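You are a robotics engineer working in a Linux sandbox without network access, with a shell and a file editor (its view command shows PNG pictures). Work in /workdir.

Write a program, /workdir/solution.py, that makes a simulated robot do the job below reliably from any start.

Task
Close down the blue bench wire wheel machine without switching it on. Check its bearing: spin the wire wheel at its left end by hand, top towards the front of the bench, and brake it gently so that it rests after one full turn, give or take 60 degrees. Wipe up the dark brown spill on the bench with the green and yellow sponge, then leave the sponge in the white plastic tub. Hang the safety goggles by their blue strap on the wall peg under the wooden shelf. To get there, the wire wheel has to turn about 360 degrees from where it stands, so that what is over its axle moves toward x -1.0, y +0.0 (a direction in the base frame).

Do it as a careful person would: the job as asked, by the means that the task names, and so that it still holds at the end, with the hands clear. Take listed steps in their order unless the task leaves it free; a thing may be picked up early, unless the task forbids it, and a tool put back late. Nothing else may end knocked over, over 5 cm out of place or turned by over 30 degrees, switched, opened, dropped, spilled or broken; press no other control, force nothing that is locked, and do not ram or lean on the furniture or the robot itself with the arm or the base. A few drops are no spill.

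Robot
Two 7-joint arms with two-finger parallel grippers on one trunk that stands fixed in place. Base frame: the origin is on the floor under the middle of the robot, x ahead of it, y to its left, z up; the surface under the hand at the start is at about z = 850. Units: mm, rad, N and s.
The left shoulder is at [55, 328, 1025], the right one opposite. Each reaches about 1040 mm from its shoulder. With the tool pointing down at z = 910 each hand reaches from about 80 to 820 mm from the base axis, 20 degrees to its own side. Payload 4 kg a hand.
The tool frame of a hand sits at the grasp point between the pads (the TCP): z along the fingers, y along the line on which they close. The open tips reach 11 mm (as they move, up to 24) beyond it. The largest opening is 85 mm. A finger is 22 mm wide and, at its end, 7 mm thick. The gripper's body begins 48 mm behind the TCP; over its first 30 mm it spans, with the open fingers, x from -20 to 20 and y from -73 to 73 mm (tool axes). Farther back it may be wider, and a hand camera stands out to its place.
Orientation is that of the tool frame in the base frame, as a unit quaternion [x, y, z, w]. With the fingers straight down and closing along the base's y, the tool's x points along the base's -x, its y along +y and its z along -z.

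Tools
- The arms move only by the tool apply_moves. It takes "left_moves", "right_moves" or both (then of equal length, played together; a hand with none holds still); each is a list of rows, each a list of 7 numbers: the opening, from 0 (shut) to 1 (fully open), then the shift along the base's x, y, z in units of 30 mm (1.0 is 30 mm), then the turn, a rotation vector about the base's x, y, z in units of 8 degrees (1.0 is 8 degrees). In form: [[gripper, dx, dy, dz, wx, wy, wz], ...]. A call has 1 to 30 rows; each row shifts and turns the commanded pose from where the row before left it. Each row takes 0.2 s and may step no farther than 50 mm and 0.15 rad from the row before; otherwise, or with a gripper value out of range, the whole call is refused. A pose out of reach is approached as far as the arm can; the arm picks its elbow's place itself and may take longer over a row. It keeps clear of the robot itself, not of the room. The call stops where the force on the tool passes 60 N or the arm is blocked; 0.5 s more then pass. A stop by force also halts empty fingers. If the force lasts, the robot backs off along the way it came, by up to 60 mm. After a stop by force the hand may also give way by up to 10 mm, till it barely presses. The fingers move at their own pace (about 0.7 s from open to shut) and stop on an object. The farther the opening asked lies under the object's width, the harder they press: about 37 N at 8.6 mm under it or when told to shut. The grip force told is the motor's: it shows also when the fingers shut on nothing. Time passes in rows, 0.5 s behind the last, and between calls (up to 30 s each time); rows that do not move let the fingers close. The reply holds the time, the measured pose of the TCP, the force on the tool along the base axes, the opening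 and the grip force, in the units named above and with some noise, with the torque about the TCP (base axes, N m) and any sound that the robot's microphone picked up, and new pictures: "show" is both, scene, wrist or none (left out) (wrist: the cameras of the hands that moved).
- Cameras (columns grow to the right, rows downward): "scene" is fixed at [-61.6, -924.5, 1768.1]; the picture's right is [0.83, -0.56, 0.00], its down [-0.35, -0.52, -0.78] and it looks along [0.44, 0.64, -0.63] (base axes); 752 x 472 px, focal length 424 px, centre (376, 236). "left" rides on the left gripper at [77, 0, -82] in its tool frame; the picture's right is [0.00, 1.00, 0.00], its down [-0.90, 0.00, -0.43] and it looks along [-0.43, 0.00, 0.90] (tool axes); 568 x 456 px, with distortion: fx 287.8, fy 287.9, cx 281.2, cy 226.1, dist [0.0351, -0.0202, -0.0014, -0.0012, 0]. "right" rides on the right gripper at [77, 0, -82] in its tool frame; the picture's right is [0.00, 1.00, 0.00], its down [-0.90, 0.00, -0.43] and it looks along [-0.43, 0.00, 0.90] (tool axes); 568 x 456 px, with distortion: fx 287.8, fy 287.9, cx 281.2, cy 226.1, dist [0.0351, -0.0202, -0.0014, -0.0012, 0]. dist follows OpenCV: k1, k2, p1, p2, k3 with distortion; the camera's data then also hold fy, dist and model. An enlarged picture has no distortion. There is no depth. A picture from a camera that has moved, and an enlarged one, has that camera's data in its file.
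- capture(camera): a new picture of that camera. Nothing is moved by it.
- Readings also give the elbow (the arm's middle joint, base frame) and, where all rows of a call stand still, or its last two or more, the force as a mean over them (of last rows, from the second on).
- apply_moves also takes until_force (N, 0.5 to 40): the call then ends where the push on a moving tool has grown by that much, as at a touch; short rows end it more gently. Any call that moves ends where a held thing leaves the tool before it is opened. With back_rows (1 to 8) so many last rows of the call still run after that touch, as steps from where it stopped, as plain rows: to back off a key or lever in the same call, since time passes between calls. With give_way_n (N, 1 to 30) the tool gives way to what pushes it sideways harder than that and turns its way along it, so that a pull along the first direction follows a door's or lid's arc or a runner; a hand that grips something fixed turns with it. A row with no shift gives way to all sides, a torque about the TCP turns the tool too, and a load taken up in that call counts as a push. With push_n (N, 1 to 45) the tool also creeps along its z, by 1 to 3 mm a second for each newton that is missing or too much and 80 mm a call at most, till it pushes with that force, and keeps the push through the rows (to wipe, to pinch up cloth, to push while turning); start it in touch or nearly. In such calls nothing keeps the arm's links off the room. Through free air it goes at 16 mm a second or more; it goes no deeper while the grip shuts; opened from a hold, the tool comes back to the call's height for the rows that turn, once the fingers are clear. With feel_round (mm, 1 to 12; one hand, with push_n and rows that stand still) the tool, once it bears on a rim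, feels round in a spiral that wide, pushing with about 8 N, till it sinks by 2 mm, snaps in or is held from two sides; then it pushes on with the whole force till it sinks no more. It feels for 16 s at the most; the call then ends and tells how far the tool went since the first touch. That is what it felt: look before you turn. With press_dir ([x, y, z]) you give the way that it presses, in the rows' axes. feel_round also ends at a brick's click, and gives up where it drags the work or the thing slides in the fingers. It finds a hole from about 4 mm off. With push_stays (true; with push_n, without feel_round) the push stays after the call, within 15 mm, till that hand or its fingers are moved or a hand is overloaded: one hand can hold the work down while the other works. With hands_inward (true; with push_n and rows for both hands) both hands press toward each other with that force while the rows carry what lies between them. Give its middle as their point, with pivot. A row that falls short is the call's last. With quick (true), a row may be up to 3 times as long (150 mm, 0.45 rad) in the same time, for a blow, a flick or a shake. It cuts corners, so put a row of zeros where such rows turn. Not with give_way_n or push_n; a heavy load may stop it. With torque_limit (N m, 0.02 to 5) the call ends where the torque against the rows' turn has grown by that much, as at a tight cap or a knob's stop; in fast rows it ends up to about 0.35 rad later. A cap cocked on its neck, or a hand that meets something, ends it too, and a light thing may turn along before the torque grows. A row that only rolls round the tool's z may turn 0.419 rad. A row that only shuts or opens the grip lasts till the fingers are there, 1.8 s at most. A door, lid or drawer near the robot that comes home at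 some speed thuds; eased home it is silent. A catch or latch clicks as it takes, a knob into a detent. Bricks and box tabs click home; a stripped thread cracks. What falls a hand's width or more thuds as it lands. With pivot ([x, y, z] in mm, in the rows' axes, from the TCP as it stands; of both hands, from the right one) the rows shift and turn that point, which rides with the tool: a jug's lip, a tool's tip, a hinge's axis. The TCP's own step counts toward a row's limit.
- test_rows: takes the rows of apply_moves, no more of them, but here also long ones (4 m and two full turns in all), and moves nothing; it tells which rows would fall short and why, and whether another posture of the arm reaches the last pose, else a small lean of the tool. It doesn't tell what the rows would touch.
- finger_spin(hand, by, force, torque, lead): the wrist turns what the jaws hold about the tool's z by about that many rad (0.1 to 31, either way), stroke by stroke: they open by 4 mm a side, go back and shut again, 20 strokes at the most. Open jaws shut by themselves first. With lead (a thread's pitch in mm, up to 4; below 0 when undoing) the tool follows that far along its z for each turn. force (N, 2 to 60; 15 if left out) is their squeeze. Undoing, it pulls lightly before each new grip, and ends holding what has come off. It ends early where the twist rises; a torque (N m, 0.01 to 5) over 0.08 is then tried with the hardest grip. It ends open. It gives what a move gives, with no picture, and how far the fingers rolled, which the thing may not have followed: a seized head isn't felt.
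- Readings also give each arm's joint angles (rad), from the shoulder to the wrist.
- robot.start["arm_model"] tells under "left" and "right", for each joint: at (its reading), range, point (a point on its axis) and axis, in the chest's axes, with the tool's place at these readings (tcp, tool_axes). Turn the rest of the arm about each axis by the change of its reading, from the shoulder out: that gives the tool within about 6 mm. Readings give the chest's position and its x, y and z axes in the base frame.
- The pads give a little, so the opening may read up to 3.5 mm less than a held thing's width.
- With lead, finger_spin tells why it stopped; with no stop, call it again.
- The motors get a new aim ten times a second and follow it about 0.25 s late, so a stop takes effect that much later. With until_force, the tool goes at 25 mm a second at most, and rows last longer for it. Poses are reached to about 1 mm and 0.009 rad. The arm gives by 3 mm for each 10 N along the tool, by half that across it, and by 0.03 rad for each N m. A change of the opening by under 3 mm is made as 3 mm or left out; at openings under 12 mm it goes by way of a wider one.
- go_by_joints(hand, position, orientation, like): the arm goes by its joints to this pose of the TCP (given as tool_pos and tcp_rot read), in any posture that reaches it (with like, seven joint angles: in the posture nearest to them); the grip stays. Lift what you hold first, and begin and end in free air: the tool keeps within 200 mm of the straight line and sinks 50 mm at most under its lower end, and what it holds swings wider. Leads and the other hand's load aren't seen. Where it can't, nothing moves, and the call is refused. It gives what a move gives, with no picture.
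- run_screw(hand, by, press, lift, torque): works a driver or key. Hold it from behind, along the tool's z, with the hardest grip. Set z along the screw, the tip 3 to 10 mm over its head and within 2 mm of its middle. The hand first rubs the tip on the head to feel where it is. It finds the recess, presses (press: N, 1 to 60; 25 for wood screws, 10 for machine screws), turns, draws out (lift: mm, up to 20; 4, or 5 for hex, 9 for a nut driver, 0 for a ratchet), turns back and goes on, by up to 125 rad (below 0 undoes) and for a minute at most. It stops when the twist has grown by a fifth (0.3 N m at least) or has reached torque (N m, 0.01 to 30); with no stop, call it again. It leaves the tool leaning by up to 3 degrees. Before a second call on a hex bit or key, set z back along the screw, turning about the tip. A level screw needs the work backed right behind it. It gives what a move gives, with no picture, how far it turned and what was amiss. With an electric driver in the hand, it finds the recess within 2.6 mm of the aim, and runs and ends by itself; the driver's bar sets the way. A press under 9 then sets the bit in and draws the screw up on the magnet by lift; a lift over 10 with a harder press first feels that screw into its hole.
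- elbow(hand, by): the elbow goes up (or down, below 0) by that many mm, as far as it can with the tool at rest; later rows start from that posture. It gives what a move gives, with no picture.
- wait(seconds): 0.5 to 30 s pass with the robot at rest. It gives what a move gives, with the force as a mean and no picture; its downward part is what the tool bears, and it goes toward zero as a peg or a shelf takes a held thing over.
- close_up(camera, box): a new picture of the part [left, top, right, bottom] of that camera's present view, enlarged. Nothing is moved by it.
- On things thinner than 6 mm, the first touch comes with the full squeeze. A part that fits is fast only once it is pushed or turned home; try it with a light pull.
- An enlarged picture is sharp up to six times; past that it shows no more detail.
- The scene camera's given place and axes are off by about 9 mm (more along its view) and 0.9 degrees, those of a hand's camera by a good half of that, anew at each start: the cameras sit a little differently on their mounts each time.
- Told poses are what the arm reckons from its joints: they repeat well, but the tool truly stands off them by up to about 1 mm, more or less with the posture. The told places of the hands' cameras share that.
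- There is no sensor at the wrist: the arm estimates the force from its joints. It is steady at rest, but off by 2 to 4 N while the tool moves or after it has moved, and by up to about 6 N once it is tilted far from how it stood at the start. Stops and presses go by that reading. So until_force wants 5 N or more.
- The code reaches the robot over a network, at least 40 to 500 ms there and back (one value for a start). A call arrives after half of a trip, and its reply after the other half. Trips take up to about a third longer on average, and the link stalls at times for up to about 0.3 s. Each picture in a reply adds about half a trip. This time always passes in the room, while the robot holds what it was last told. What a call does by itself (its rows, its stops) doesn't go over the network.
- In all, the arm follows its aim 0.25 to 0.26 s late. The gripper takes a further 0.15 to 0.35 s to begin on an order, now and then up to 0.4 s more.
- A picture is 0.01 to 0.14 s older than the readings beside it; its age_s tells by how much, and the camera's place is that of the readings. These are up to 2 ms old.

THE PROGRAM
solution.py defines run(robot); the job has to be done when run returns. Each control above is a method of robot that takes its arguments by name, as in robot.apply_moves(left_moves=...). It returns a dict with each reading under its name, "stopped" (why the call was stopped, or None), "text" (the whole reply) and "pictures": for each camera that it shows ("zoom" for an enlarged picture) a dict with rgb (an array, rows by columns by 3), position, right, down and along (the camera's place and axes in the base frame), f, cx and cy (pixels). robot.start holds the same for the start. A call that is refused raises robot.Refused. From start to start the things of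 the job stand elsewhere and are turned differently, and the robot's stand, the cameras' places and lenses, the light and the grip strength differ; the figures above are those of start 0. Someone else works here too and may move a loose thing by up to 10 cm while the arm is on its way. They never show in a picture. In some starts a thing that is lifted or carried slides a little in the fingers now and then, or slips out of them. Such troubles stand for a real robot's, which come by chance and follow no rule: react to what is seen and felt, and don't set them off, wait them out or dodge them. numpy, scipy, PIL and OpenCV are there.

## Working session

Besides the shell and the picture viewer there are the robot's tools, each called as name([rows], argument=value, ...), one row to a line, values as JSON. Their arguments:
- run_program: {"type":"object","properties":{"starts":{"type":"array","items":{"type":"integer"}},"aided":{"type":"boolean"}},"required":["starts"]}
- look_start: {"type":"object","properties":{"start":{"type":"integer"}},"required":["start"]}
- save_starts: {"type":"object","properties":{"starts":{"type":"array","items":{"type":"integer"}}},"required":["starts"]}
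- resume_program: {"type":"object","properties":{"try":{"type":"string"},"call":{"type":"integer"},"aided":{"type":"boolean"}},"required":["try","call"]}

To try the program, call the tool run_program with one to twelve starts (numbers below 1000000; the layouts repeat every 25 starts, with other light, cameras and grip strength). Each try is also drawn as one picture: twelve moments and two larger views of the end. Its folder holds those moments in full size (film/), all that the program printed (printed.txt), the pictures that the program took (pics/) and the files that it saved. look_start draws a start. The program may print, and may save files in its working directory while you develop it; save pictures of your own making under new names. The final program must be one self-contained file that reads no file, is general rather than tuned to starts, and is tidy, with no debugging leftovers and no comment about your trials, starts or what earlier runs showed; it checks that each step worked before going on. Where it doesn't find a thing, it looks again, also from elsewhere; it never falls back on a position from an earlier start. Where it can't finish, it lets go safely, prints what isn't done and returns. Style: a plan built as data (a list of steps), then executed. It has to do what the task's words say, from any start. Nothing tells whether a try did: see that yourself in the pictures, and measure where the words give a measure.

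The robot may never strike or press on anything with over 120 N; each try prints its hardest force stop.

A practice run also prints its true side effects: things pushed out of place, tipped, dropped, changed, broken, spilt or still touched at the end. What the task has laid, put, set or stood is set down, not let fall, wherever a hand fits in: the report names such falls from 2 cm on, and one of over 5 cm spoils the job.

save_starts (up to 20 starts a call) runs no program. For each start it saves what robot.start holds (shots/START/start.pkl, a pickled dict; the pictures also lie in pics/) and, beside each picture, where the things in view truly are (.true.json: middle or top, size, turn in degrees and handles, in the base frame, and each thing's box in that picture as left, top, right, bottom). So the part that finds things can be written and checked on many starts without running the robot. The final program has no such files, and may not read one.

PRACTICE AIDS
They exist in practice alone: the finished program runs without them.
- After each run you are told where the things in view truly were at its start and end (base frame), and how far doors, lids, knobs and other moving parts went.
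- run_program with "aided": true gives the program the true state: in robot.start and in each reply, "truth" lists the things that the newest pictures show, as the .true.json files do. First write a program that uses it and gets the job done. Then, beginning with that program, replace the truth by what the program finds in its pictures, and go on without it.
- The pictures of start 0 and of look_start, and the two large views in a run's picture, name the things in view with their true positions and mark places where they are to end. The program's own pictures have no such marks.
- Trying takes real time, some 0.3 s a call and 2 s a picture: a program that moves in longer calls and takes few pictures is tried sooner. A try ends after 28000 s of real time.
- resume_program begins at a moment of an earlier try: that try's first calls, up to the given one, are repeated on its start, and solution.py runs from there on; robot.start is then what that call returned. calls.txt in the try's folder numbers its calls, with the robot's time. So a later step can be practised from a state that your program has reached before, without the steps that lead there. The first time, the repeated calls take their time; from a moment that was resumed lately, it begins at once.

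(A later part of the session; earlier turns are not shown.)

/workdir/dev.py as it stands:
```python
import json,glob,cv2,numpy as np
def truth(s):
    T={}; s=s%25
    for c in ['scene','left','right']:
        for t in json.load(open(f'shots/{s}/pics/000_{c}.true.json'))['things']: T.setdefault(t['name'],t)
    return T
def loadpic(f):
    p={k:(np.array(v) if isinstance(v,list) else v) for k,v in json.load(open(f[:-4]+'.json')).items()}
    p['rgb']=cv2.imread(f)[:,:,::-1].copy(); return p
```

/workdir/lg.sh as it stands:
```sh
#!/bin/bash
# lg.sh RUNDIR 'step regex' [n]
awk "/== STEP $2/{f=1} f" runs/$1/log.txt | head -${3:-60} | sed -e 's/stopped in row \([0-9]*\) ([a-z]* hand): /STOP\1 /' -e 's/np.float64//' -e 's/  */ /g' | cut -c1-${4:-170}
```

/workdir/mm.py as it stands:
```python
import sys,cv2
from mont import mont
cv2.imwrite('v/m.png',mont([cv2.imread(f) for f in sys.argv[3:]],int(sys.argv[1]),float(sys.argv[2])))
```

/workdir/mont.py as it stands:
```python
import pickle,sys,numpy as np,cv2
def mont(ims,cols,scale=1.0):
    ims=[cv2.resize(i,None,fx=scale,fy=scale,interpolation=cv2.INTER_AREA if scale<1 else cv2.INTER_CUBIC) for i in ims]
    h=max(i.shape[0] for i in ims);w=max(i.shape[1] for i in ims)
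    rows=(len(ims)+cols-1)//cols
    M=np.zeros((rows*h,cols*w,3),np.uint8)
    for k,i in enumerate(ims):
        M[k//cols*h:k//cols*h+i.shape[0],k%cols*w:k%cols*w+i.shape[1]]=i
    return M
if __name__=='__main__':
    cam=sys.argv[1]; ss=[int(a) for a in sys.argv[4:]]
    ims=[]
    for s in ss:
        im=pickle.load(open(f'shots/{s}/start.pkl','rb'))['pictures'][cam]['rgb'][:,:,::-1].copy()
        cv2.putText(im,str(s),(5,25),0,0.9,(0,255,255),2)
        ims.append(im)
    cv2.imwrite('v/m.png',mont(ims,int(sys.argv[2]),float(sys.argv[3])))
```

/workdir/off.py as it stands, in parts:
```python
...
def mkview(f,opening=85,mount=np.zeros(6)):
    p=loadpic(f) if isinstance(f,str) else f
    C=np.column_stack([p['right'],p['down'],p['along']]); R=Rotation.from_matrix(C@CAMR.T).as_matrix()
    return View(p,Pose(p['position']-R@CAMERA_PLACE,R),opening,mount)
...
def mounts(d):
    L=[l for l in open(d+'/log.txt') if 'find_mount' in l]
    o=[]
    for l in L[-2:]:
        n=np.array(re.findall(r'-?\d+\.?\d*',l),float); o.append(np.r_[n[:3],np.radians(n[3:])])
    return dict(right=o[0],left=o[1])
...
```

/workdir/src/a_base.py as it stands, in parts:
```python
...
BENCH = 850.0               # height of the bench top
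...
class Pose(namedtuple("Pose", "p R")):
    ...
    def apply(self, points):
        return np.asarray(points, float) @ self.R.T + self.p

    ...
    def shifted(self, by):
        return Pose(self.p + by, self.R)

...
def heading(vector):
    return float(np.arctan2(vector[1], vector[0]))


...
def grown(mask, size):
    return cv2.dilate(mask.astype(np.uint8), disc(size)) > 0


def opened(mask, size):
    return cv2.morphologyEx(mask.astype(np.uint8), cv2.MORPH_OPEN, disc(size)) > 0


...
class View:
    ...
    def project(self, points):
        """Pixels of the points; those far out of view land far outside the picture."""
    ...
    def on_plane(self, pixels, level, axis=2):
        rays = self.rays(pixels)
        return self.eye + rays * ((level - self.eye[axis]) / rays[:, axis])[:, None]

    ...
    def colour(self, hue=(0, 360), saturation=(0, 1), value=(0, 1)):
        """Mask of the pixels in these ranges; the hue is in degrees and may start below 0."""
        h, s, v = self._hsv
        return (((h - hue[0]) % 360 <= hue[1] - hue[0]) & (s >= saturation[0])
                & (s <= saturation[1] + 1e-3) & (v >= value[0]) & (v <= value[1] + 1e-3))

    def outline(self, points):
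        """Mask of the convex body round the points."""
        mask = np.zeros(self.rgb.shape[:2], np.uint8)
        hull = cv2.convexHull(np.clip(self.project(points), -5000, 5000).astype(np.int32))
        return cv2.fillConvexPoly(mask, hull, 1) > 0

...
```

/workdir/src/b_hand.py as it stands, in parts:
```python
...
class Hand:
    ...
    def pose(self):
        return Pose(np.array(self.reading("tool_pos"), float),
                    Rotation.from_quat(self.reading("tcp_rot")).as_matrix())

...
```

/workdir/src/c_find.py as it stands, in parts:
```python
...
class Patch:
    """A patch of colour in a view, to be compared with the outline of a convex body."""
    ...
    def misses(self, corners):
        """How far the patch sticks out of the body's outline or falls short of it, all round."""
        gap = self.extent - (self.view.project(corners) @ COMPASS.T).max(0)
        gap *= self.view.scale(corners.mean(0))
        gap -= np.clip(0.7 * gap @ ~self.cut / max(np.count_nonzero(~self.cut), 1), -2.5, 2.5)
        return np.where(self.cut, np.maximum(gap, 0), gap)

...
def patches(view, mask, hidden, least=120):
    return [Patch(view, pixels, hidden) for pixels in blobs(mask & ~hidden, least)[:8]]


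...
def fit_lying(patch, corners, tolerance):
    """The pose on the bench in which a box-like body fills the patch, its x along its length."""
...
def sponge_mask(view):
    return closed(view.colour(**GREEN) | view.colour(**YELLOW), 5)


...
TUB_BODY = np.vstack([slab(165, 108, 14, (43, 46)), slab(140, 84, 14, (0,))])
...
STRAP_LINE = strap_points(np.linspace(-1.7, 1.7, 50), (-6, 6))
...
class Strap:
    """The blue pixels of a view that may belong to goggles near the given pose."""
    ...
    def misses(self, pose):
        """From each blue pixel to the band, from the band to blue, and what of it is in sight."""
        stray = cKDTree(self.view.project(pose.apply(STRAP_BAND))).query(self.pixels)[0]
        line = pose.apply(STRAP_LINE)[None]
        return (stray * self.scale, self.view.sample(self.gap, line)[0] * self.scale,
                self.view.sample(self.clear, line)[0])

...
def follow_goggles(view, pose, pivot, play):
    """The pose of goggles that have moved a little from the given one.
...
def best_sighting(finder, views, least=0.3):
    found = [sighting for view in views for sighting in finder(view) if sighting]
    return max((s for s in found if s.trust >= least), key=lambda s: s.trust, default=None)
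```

View /workdir/v/m.png

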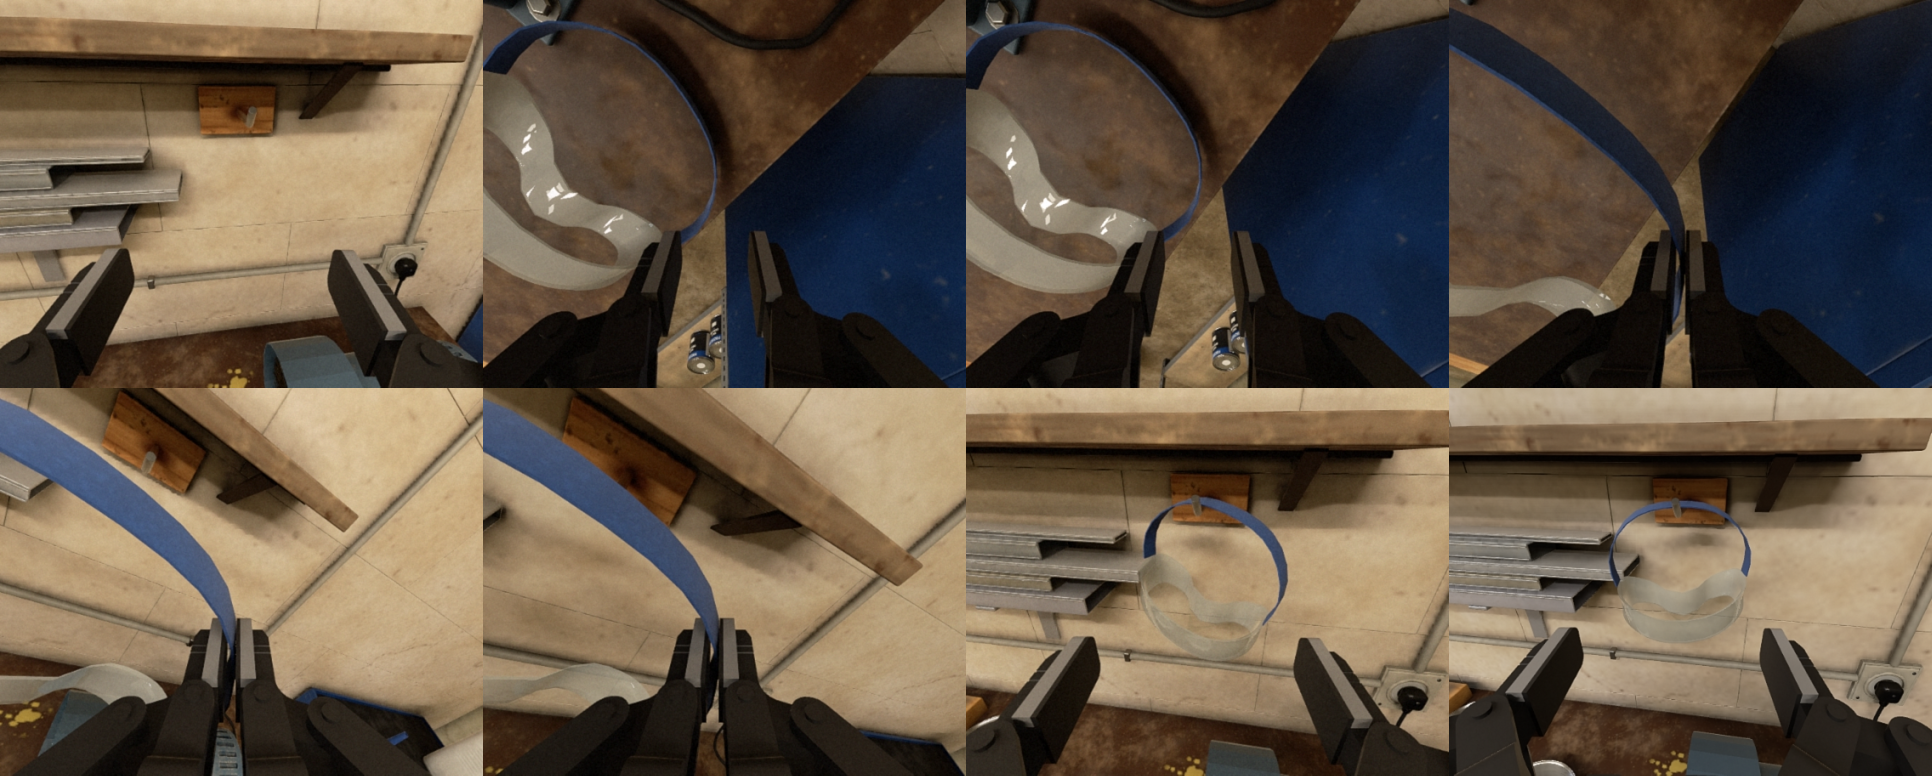

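```bash
cd /workdir && for s in 103 112; do echo == $s; grep -B2 -A3 REFUSED runs/013_start$s/log.txt | sed 's/  */ /g' | cut -c1-200; done; for s in 103 110 112 121; do echo; grep -A3 -B1 "'until_force': 5.0" runs/013_start$s/log.txt | grep ' r ' | tail -5 | sed 's/  */ /g' | cut -c1-170; done; grep best_sigh runs/013_start103/log.txt | head -5;  ./lg.sh 013_start110 leave 32 160
```

```text
== 103
 162 t343 go r [ 564.5 -206.7 1291.7] F [1.1 2.5 2.1] w 4.8 g 20.4 q [ 0.2 -0.2 -0. 2. -0.6 0.1 -0.6] 
 163 t346 go r [ 611.4 -127.9 1298.5] F [0.2 2.3 2.3] w 4.8 g 20.6 q [ 0.5 0. -0.1 2. -0.9 -0.6 -0.2] 
REFUSED go_by_joints it found no way there; nothing moved {'position': array([ 659. , -48.3, 1305.5]), 'like': array([ 0.8, 0.4, 0. , 1.7, -1.1, -1.2, 0.2])}
 164 t348 ap r [ 658.6 -48.5 1306. ] F [-1.5 3. 2.2] w 4.8 g 20.7 q [ 0.8 0.5 -0. 1.7 -1.1 -1.3 0.2] 
 165 capture {'camera': 'right'}
# follow_goggles [ 688.3 -120. 1273.8] yaw -99 trust 0.57 None
== 112
 139 t292 go r [ 603.2 -217.8 1293.1] F [ 1.9 -2.2 -2.1] w 4.8 g 20.3 q [-0.1 -0. -0.2 1.6 -0.3 0.6 -1.5] 
 140 t295 go r [ 694.5 -108.1 1304.5] F [ 1.3 -3.1 -1.4] w 4.4 g 19.7 q [ 0.4 0.1 0.1 1.7 -0.3 -0.1 -1. ] 
REFUSED go_by_joints it found no way there; nothing moved {'position': array([ 783.7, 5. , 1316.7]), 'like': array([ 0.6, 0.6, 0. , 1.4, -0.6, -0.8, -0.3])}
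 141 t298 ap r [ 782.8 5.1 1317.2] F [ 1.9 -2.9 -0.9] w 4.4 g 19.9 q [ 0.9 0.6 0.5 1.5 -0.6 -0.7 -0.6] 
 142 capture {'camera': 'right'}
# follow_goggles [ 834.6 -47.6 1266.7] yaw -81 trust 0.57 None

 169 t358 ap r [ 844.2 -44.3 1318.2] F [-1.6 3.1 1. ] w 4.4 g 20.5 q [ 0.5 0.7 -0.1 1.2 -0.7 -0.9 -0.1] {'until_force': 6.0} 
 170 t361 ap r [ 843.9 -44.1 1281.5] F [-1.6 2.8 2. ] w 4.4 g 20.9 q [ 0.5 0.7 -0.1 1.3 -0.6 -0.9 -0.2] {'until_force': 5.0} 
 171 t363 ap r [ 843.8 -44.2 1282.5] F [-1.6 2.5 2.6] w 21.8 g 0.1 q [ 0.5 0.7 -0.1 1.3 -0.6 -0.9 -0.2] 
 172 t364 ap r [ 699.8 -47. 1240.7] F [0.1 3. 1.3] w 21.8 g 0.1 q [ 0.6 0.6 -0.1 1.8 -0.6 -1.3 -0.3] 
 173 t366 ap r [ 700.3 -46.2 1239.9] F [-0.4 3.9 3. ] w 85.1 g 0.0 q [ 0.6 0.6 -0.1 1.8 -0.7 -1.3 -0.3] 

 375 t708 ap r [ 894.6 -193. 1309.8] F [0. 3.3 0.9] w 4.3 g 31.3 q [ 0.4 0.6 0.1 1.2 -0.9 -0.5 0.2] {'until_force': 6.0} 
 376 t711 ap r [ 894.3 -192.7 1274.1] F [-0.1 2.6 1.4] w 4.3 g 31.2 q [ 0.3 0.7 0.1 1.3 -0.8 -0.6 0.1] {'until_force': 5.0} 
 377 t713 ap r [ 894.2 -192.5 1274.6] F [0. 2.9 2.3] w 22.1 g 0.1 q [ 0.3 0.7 0.1 1.3 -0.8 -0.6 0.1] 
 378 t714 ap r [ 745.4 -177.4 1259.1] F [-0.4 2.6 2. ] w 22.1 g 0.1 q [ 0.5 0.4 0. 1.8 -0.7 -0.9 -0. ] 
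 379 t716 ap r [ 745.7 -177.4 1259.6] F [-0.3 2.4 2.2] w 84.7 g 0.1 q [ 0.5 0.4 0. 1.8 -0.7 -0.9 -0. ] 

 146 t308 ap r [ 989.1 4.7 1317. ] F [ 0.2 -3.1 -3.2] w 4.4 g 20.5 q [ 0.5 1.1 0.5 0.4 -1. -0.2 -0.2] {'until_force': 6.0} 
 147 t312 ap r [ 989. 4.7 1281.9] F [ 1.7 -3. 0.5] w 4.4 g 20.0 q [ 0.5 1.1 0.6 0.5 -0.8 -0.3 -0.5] {'until_force': 5.0} stopped in row 12 (right hand): the force on the 
 148 t313 ap r [ 989. 4.7 1282.1] F [ 1.7 -3.3 0.6] w 21.8 g 0.1 q [ 0.5 1.1 0.6 0.5 -0.8 -0.3 -0.5] 
 149 t316 ap r [ 848.9 -24.5 1238.5] F [-0.1 -3.3 -1.5] w 21.8 g 0.0 q [ 0.7 0.8 0.5 1.4 -0.4 -0.8 -0.8] 
 150 t318 ap r [ 848.6 -23.9 1238.2] F [ 0.1 -3.4 -0.8] w 85.1 g 0.0 q [ 0.7 0.8 0.5 1.4 -0.4 -0.8 -0.8] 

 148 t286 ap r [ 987.1 -88.2 1307.1] F [-1.2 0.1 -1.1] w 4.3 g 35.7 q [ 0.4 1.1 -0.1 0.4 -1.5 -0.5 1.1] {'until_force': 6.0} 
 149 t289 ap r [ 986.3 -88.2 1274.9] F [-1.5 0.1 1.9] w 4.9 g 36.3 q [ 0.4 1. -0. 0.5 -1.4 -0.5 0.8] {'until_force': 5.0} 
 150 t291 ap r [ 986.9 -87.8 1270.4] F [-1. -0.2 -1.1] w 22.0 g 0.6 q [ 0.4 1. -0. 0.5 -1.4 -0.5 0.8] 
 151 t292 ap r [ 837.9 -75.7 1258.3] F [-1. 0.1 -0.3] w 22.0 g 0.0 q [ 0.5 0.7 -0. 1.3 -1. -0.8 0.2] 
 152 t294 ap r [ 837.9 -75.3 1258.5] F [-1.5 0.4 -0.7] w 85.3 g 0.1 q [ 0.5 0.7 -0. 1.3 -1. -0.8 0.2] 
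# best_sighting find_machine [ 698.1 -149.9  980. ] yaw 0 trust 0.82 None
# best_sighting find_spill [ 375.5 -118.9  850. ] yaw 0 trust 0.99 [76.7 87.6]
# best_sighting find_sponge [389.1  -0.8 850. ] yaw 29 trust 0.95 (90, 60, 32)
# best_sighting find_tub [267.5 412.6 850. ] yaw 81 trust 0.90 None
# best_sighting find_goggles [ 587.3 -466.   850. ] yaw -153 trust 0.70 None
== STEP leave the sponge in the tub
 114 t233 go r [ 397.6 26.9 1062.4] F [1.7 0.5 0.4] w 37.2 g 8.0 q [ 0.9 0.4 0.1 1.3 -0. 1.4 -0.5] 
 115 t238 go r [ 377.4 241.2 1060. ] F [ 0.5 -0.2 0.2] w 37.2 g 7.2 q [ 1. 0.7 -0.1 0.8 0. 1.4 0.9] 
 116 t240 ap r [415. 306.2 966. ] F [1.1 0.8 1.9] w 37.2 g 7.7 q [ 1. 1. -0.1 0.6 0.1 1.4 0.9] 
 117 capture {'camera': 'right'}
# best_sighting find_tub None
 118 t242 ap r [ 353.4 195.9 1134.6] F [ 0.8 2.1 -0.3] w 37.2 g 7.2 q [ 1. 0.6 -0. 0.8 0. 1.5 0.9] 
 119 capture {'camera': 'right'}
# best_sighting find_tub [412.7 304.7 850. ] yaw 116 trust 0.59 None
 120 t244 ap r [ 376.1 242.8 1059.5] F [1.5 0. 0.2] w 37.2 g 7.0 q [ 1. 0.7 -0. 0.8 0. 1.4 0.9] 
 121 t246 ap r [413.4 304.7 965.5] F [0.3 0.8 1.5] w 37.2 g 7.2 q [ 1.1 1. -0. 0.6 0. 1.4 0.9] 
 122 capture {'camera': 'right'}
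# best_sighting find_tub None
 123 t248 ap r [ 352.2 196. 1133.3] F [ 1.5 0.2 -0.2] w 37.2 g 7.3 q [ 1. 0.6 -0. 0.8 0. 1.5 0.9] 
 124 capture {'camera': 'right'}
# best_sighting find_tub [411.7 304.6 850. ] yaw 116 trust 0.60 None
 125 t250 ap r [ 376. 242.4 1060.4] F [2. 0.2 0.7] w 37.2 g 7.6 q [ 1.1 0.7 -0. 0.8 0. 1.4 0.9] 
 126 t253 ap r [412.2 303.9 966.5] F [2.3 0.6 0.3] w 37.2 g 8.0 q [ 1.1 1. -0. 0.6 0. 1.4 1. ] 
 127 capture {'camera': 'right'}
# best_sighting find_tub None
 128 t256 ap r [ 352.9 199.3 1133.3] F [ 0.9 -0.5 0.3] w 37.2 g 7.5 q [ 1. 0.6 -0.1 0.8 0. 1.6 0.9] 
 129 capture {'camera': 'right'}
# best_sighting find_tub [411.3 305.3 850. ] yaw 115 trust 0.54 None
 130 t259 ap r [ 375.4 241.8 1061.5] F [ 1.9 -0.1 0.9] w 37.2 g 6.9 q [ 1.1 0.7 -0. 0.8 0. 1.4 0.9] 
 131 t261 ap r [410.8 305.4 964.8] F [1. 0.1 0.6] w 37.2 g 7.4 q [ 1.1 1. -0. 0.6 0. 1.4 0.9] 
 132 capture {'camera': 'right'}
# best_sighting find_tub None
 133 t264 ap r [ 351.3 198. 1133.5] F [1. 0.8 0.3] w 37.2 g 7.6 q [ 1. 0.6 -0.1 0.8 0. 1.6 0.9] 
 134 capture {'camera': 'right'}
# best_sighting find_tub [413. 305.6 850. ] yaw 116 trust 0.53 None
 135 t267 ap r [ 376.2 240.9 1061.9] F [1.1 0.3 0.2] w 37.2 g 7.5 q [ 1.1 0.7 -0. 0.8 0. 1.4 1. ] 
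 136 t268 ap r [413. 306.1 966.1] F [1.5 0.4 1.1] w 37.2 g 7.6 q [ 1.1 1. -0. 0.6 0. 1.4 1. ] 
```

```bash
cd /workdir && ls runs/013_start110/pics | grep png | sed -n 22,32p | tr '\n' ' '; ls runs/013_start117/pics | grep png | sed -n 20,26p| tr '\n' ' '; ls runs/013_start112/pics | grep png | tail -12| tr '\n' ' '; grep -E "goggles|in hand" runs/013_start112/log.txt | cut -c1-150; python -c "
from dev import *
T=truth(12); print(T['safety goggles']); print(T['plastic tub']); print(T['sponge'])"
```

```text
139_right.png 144_right.png 146_right.png 149_right.png 151_right.png 155_right.png 157_right.png 160_right.png 162_right.png 166_right.png 168_right.png 111_zoom.png 113_zoom.png 127_right.png 145_right.png 149_right.png 157_right.png 167_right.png 125_left.png 133_left.png 140_right.png 144_right.png 146_right.png 153_right.png 157_right.png 160_right.png 165_right.png 173_right.png 175_right.png 184_right.png # best_sighting find_goggles [ 480.  -389.6  850. ] yaw 171 trust 0.95 None
== STEP hang the goggles on the peg
# best_sighting find_goggles [ 536.9 -387.2  850. ] yaw 153 trust 0.77 None
# best_sighting find_goggles [ 555.3 -387.3  850. ] yaw 153 trust 0.80 None
# best_sighting find_goggles [ 555.3 -387.6  850. ] yaw 152 trust 0.76 None
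# follow_goggles  [ 529.3 -420.6  923.4] yaw 141 trust 0.18 None
!! TROUBLE [('carry_out', 1357), ('hang_goggles', 1292), ('take_goggles', 1284), ('look_at_grip', 1410), ('look_at_grip', 1268)] <run_path>.Trouble: t
# follow_goggles  [ 834.6  -47.6 1266.7] yaw -81 trust 0.57 None
# in hand back [60.1 29.4 14.4] turned [1.  3.8 3.1] moved [-1.6  3.1 -2.7]
# follow_goggles  [ 927.2  -48.8 1267.4] yaw -78 trust 0.56 None
# in hand back [59.4 29.2 12.7] turned [ 1.5 -0.5  0.2] moved [-0.7 -0.3 -1.8]
# follow_goggles  [1032.8  -46.  1233.2] yaw -82 trust 1.00 None
{'name': 'safety goggles', 'centre': [480.0, -388.0, 887.0], 'size': [164.0, 159.0, 76.0], 'yaw': 173.0, 'tilt': 1, 'foot_top_z': [849.0, 926.0], 'box': [357, 116, 413, 159]}
{'name': 'plastic tub', 'centre': [435.0, 367.0, 873.0], 'size': [165.0, 108.0, 46.0], 'yaw': -52.0, 'tilt': 0, 'foot_top_z': [850.0, 896.0], 'box': [405, 346, 486, 423]}
{'name': 'sponge', 'centre': [518.0, 160.0, 866.0], 'corners': [[570.0, 147.0, 853.0], [510.0, 213.0, 853.0], [466.0, 173.0, 853.0], [526.0, 107.0, 867.0]], 'top_z': 882.0, 'box': [374, 288, 419, 331]}
```

```bash
cd /workdir && python mm.py 4 0.85 runs/013_start110/pics/{144,146}_right.png runs/013_start117/pics/{149,157}_right.png runs/013_start112/pics/{153,157,160,165}_right.png
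```

```text
(no output)
```

View /workdir/v/m.png

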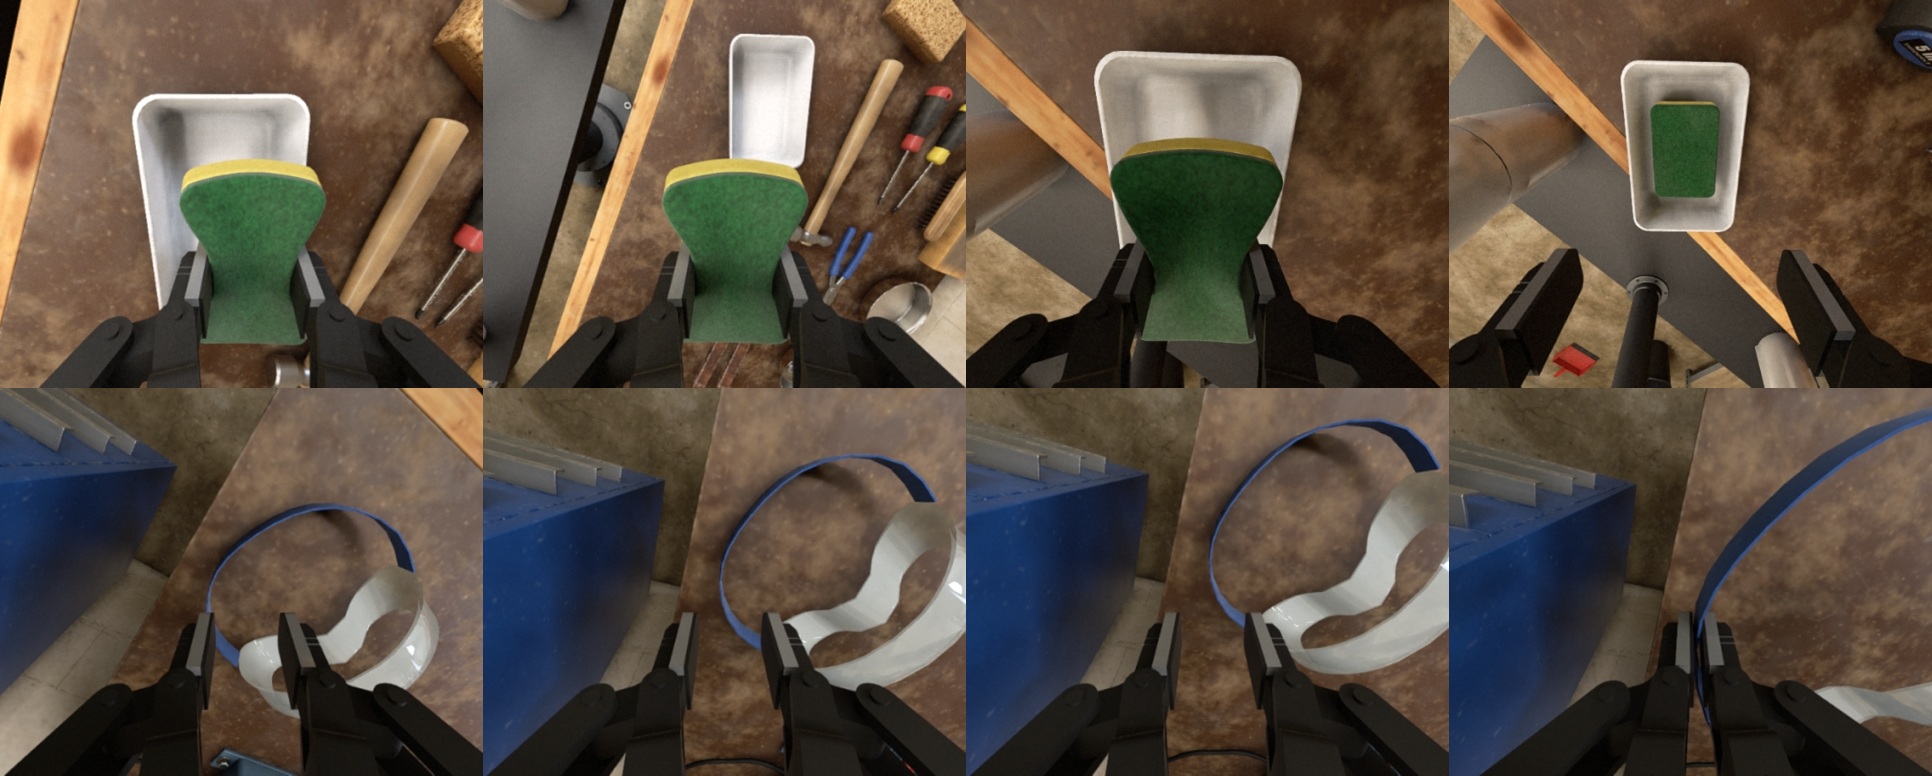

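```bash
cd /workdir && grep -B8 "trust 0.18" runs/013_start112/log.txt | sed 's/  */ /g' | cut -c1-150; cat > t14.py <<'E'
from off import *
from mont import mont
d='runs/013_start110'; v=mkview(d+'/pics/144_right.png',37.2,mounts(d)['right'])
hidden = view_h= v.hidden | grown(opened(sponge_mask(v), 7), 5)
view=v
out=[]
for brightness in (0.3, 0.5, 0.7):
    white = opened(view.colour(saturation=(0, 0.22), value=(brightness, 1)), 3)
    for patch in patches(view, white, hidden, least=600):
        whole = view.outline(view.on_plane(patch.pixels[::5], BENCH)) & ~hidden
        print(brightness,len(patch.pixels),view.colour(saturation=(0, 0.25))[whole].mean(),np.percentile(view.rgb[whole], 85))
        P=Patch(view, np.argwhere(whole)[:, ::-1].astype(float), hidden)
        r=fit_lying(P,TUB_BODY, 3.0); print(r and (r.pose.p,np.degrees(heading(r.pose.R[:,0])),r.trust), P.cut.astype(int))
        if r: print(P.misses(r.pose.apply(TUB_BODY)))
        im=v.rgb[...,::-1].copy(); im[hidden]//=2; im[whole,0]=0; out.append(im)
d='runs/013_start112'; m=mounts(d)['right']; v=mkview(d+'/pics/165_right.png',4.8,m); v0=mkview(d+'/pics/160_right.png',32,m)
g=best_sighting(find_goggles,[v0]); print(g.pose.p)
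E
python t14.py
```

```text
 130 t273 ap r [ 587.7 -467.2 977.8] F [-0.3 -0.8 -1.3] w 31.4 g 0.0 q [-0.2 0.6 0.1 1.2 -0.1 1.3 -2.6] 
 131 capture {'camera': 'right'}
# best_sighting find_goggles [ 555.3 -387.6 850. ] yaw 152 trust 0.76 None
 132 t275 ap r [ 585.2 -467.8 977. ] F [-0.2 -0.2 -0.3] w 31.4 g 0.1 q [-0.2 0.6 0.1 1.2 -0.1 1.3 -2.6] 
 133 t280 ap r [ 584.9 -467.2 877.1] F [-0.8 -0.8 1.4] w 31.4 g 0.1 q [-0.2 0.7 0.1 1.4 -0.1 1. -2.6] {'until_force': 6.0} 
 134 t281 ap r [ 585. -467.3 877.1] F [-0.8 0. 1.3] w 4.4 g 19.5 q [-0.2 0.7 0.1 1.4 -0.1 1. -2.6] 
 135 t282 ap r [ 558.8 -481.9 977.8] F [-0.3 0.2 -0.5] w 4.4 g 20.0 q [-0.2 0.6 0.1 1.3 -0.1 1.3 -2.6] 
 136 capture {'camera': 'right'}
# follow_goggles [ 529.3 -420.6 923.4] yaw 141 trust 0.18 None
0.3 22000 0.8967648127953471 221.0
(array([411.5, 305.3, 850. ]), np.float64(113.74059654208196), 0.0) [0 0 0 0 1 1 1 1 1 1 1 0 0 0 0 0 0 0 0 0 0 0 0 0]
[  1.9 -13.5 -38.5 -61.    0.    0.    0.    0.    0.    0.    0.   -2.5   1.8   1.   -0.   -1.1  -1.1  -0.5  -0.1   0.6  -0.   -0.4   0.3   1. ]
0.5 19798 0.8974711713534291 221.0
(array([411.6, 305.5, 850. ]), np.float64(113.95790554397993), 0.0) [0 0 0 0 1 1 1 1 1 1 1 0 0 0 0 0 0 0 0 0 0 0 0 0]
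[  1.2 -14.3 -39.2 -62.1   0.    0.    0.    0.    0.    0.    0.   -1.8   1.8   1.   -0.2  -1.1  -1.1  -0.6   0.1   0.5   0.2  -0.6   0.3   0.9]
0.7 8914 0.9053320167859787 221.0
(array([411. , 304.5, 850. ]), np.float64(112.9449866656421), 0.0) [0 0 0 0 1 1 1 1 1 1 1 1 0 0 0 0 0 0 0 0 0 0 0 0]
[  0.6 -13.5 -38.9 -62.    0.    0.    0.    0.    0.    0.    0.    0.    2.1   0.5  -0.3  -1.3  -1.5  -1.1  -0.6   1.6   0.8   0.7   0.    0.3]
0.7 4071 0.9862951119232526 210.0
None [0 0 0 0 0 0 0 0 0 0 0 0 0 0 0 0 0 0 0 0 0 0 0 0]
[ 555.1 -387.7  850. ]
```

```bash
cd /workdir && cat > t14.py <<'E'
from off import *
from mont import mont
d='runs/013_start112'; m=mounts(d)['right']; v=mkview(d+'/pics/165_right.png',4.4,m); v0=mkview(d+'/pics/160_right.png',32,m)
g=best_sighting(find_goggles,[v0]); print(g.pose.p)
GRIP_PLAY = np.array([6.0, 2.0, 6.0, 0.15, 0.3, 0.08])
pose=g.pose.shifted(np.array([558.8-585,-481.9+467.3,100.7]))
r=follow_goggles(v,pose,v.tool,GRIP_PLAY); print(r.pose.p,r.trust)
st=Strap(v,pose)
im=v.rgb[...,::-1].copy(); im2=im.copy(); im2[~st.clear]//=3; im2[st.gap==0]=(0,255,255)
for P,c in ((pose,(0,255,0)),(r.pose,(0,0,255))):
    for p in v.project(P.apply(STRAP_LINE)): cv2.circle(im,tuple(np.clip(p,-999,999).astype(int).tolist()),1,c,-1)
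cv2.imwrite('v/m.png',mont([im,im2],2,1.5))
E
python t14.py
```

```text
[ 555.1 -387.7  850. ]
[ 531.6 -406.   929.1] 0.49084757080886243
```

View /workdir/v/m.png

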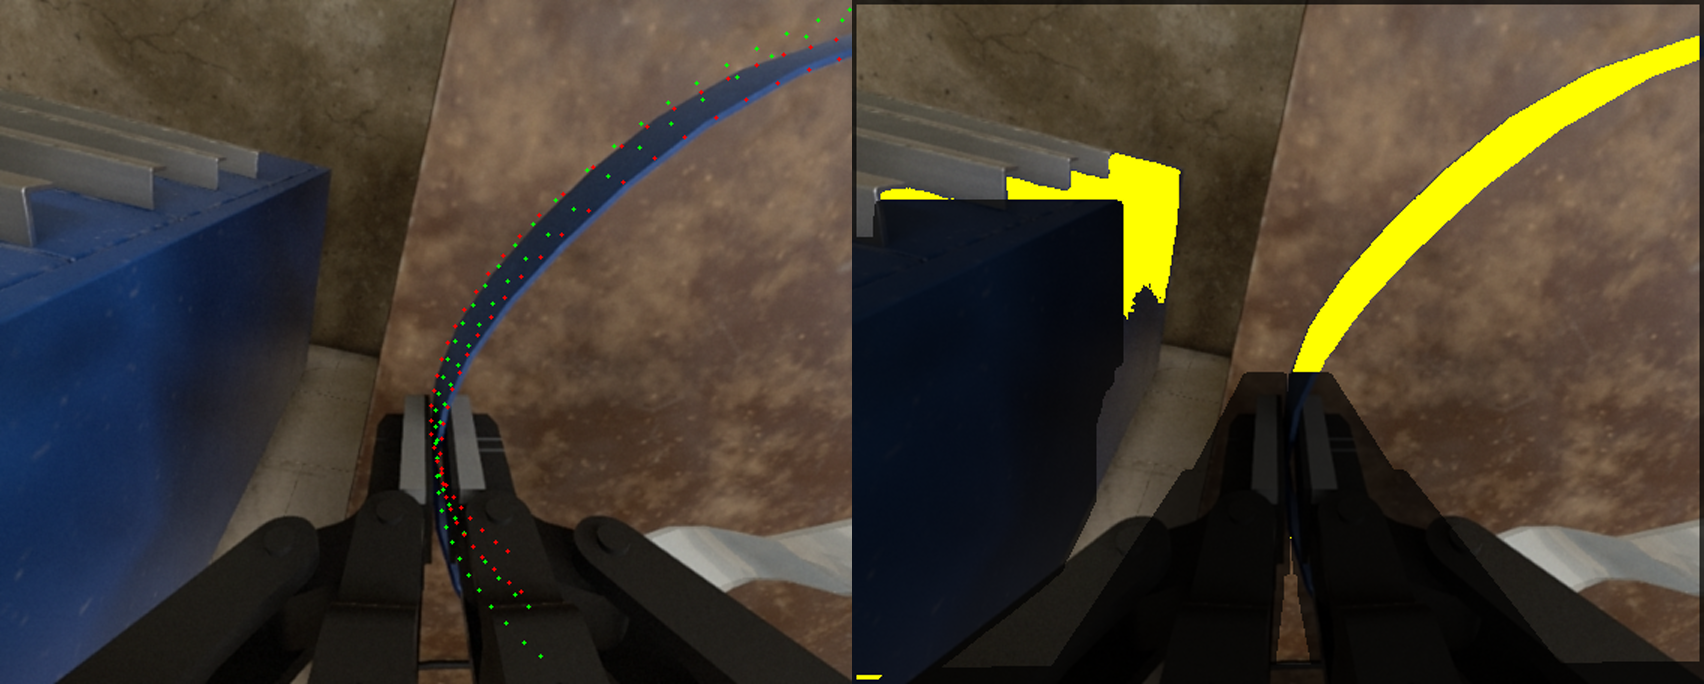

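```bash
cd /workdir && python - <<'E'
import cv2,numpy as np
a=cv2.imread('runs/013_start117/pics/208_right.png')[60:340,130:430]
f=cv2.imread('runs/013_start117/film.png'); print(f.shape)
b=cv2.imread('runs/013_start117/film/11_339s.png'); print(b.shape)
from mont import mont
cv2.imwrite('v/m.png',np.hstack([cv2.resize(a,None,fx=3,fy=3),cv2.resize(f[f.shape[0]//2:],None,fx=840/(f.shape[0]-f.shape[0]//2),fy=840/(f.shape[0]-f.shape[0]//2))[:840]])[:, :2600])
E
```

```text
(1000, 1280, 3)
(400, 640, 3)
```

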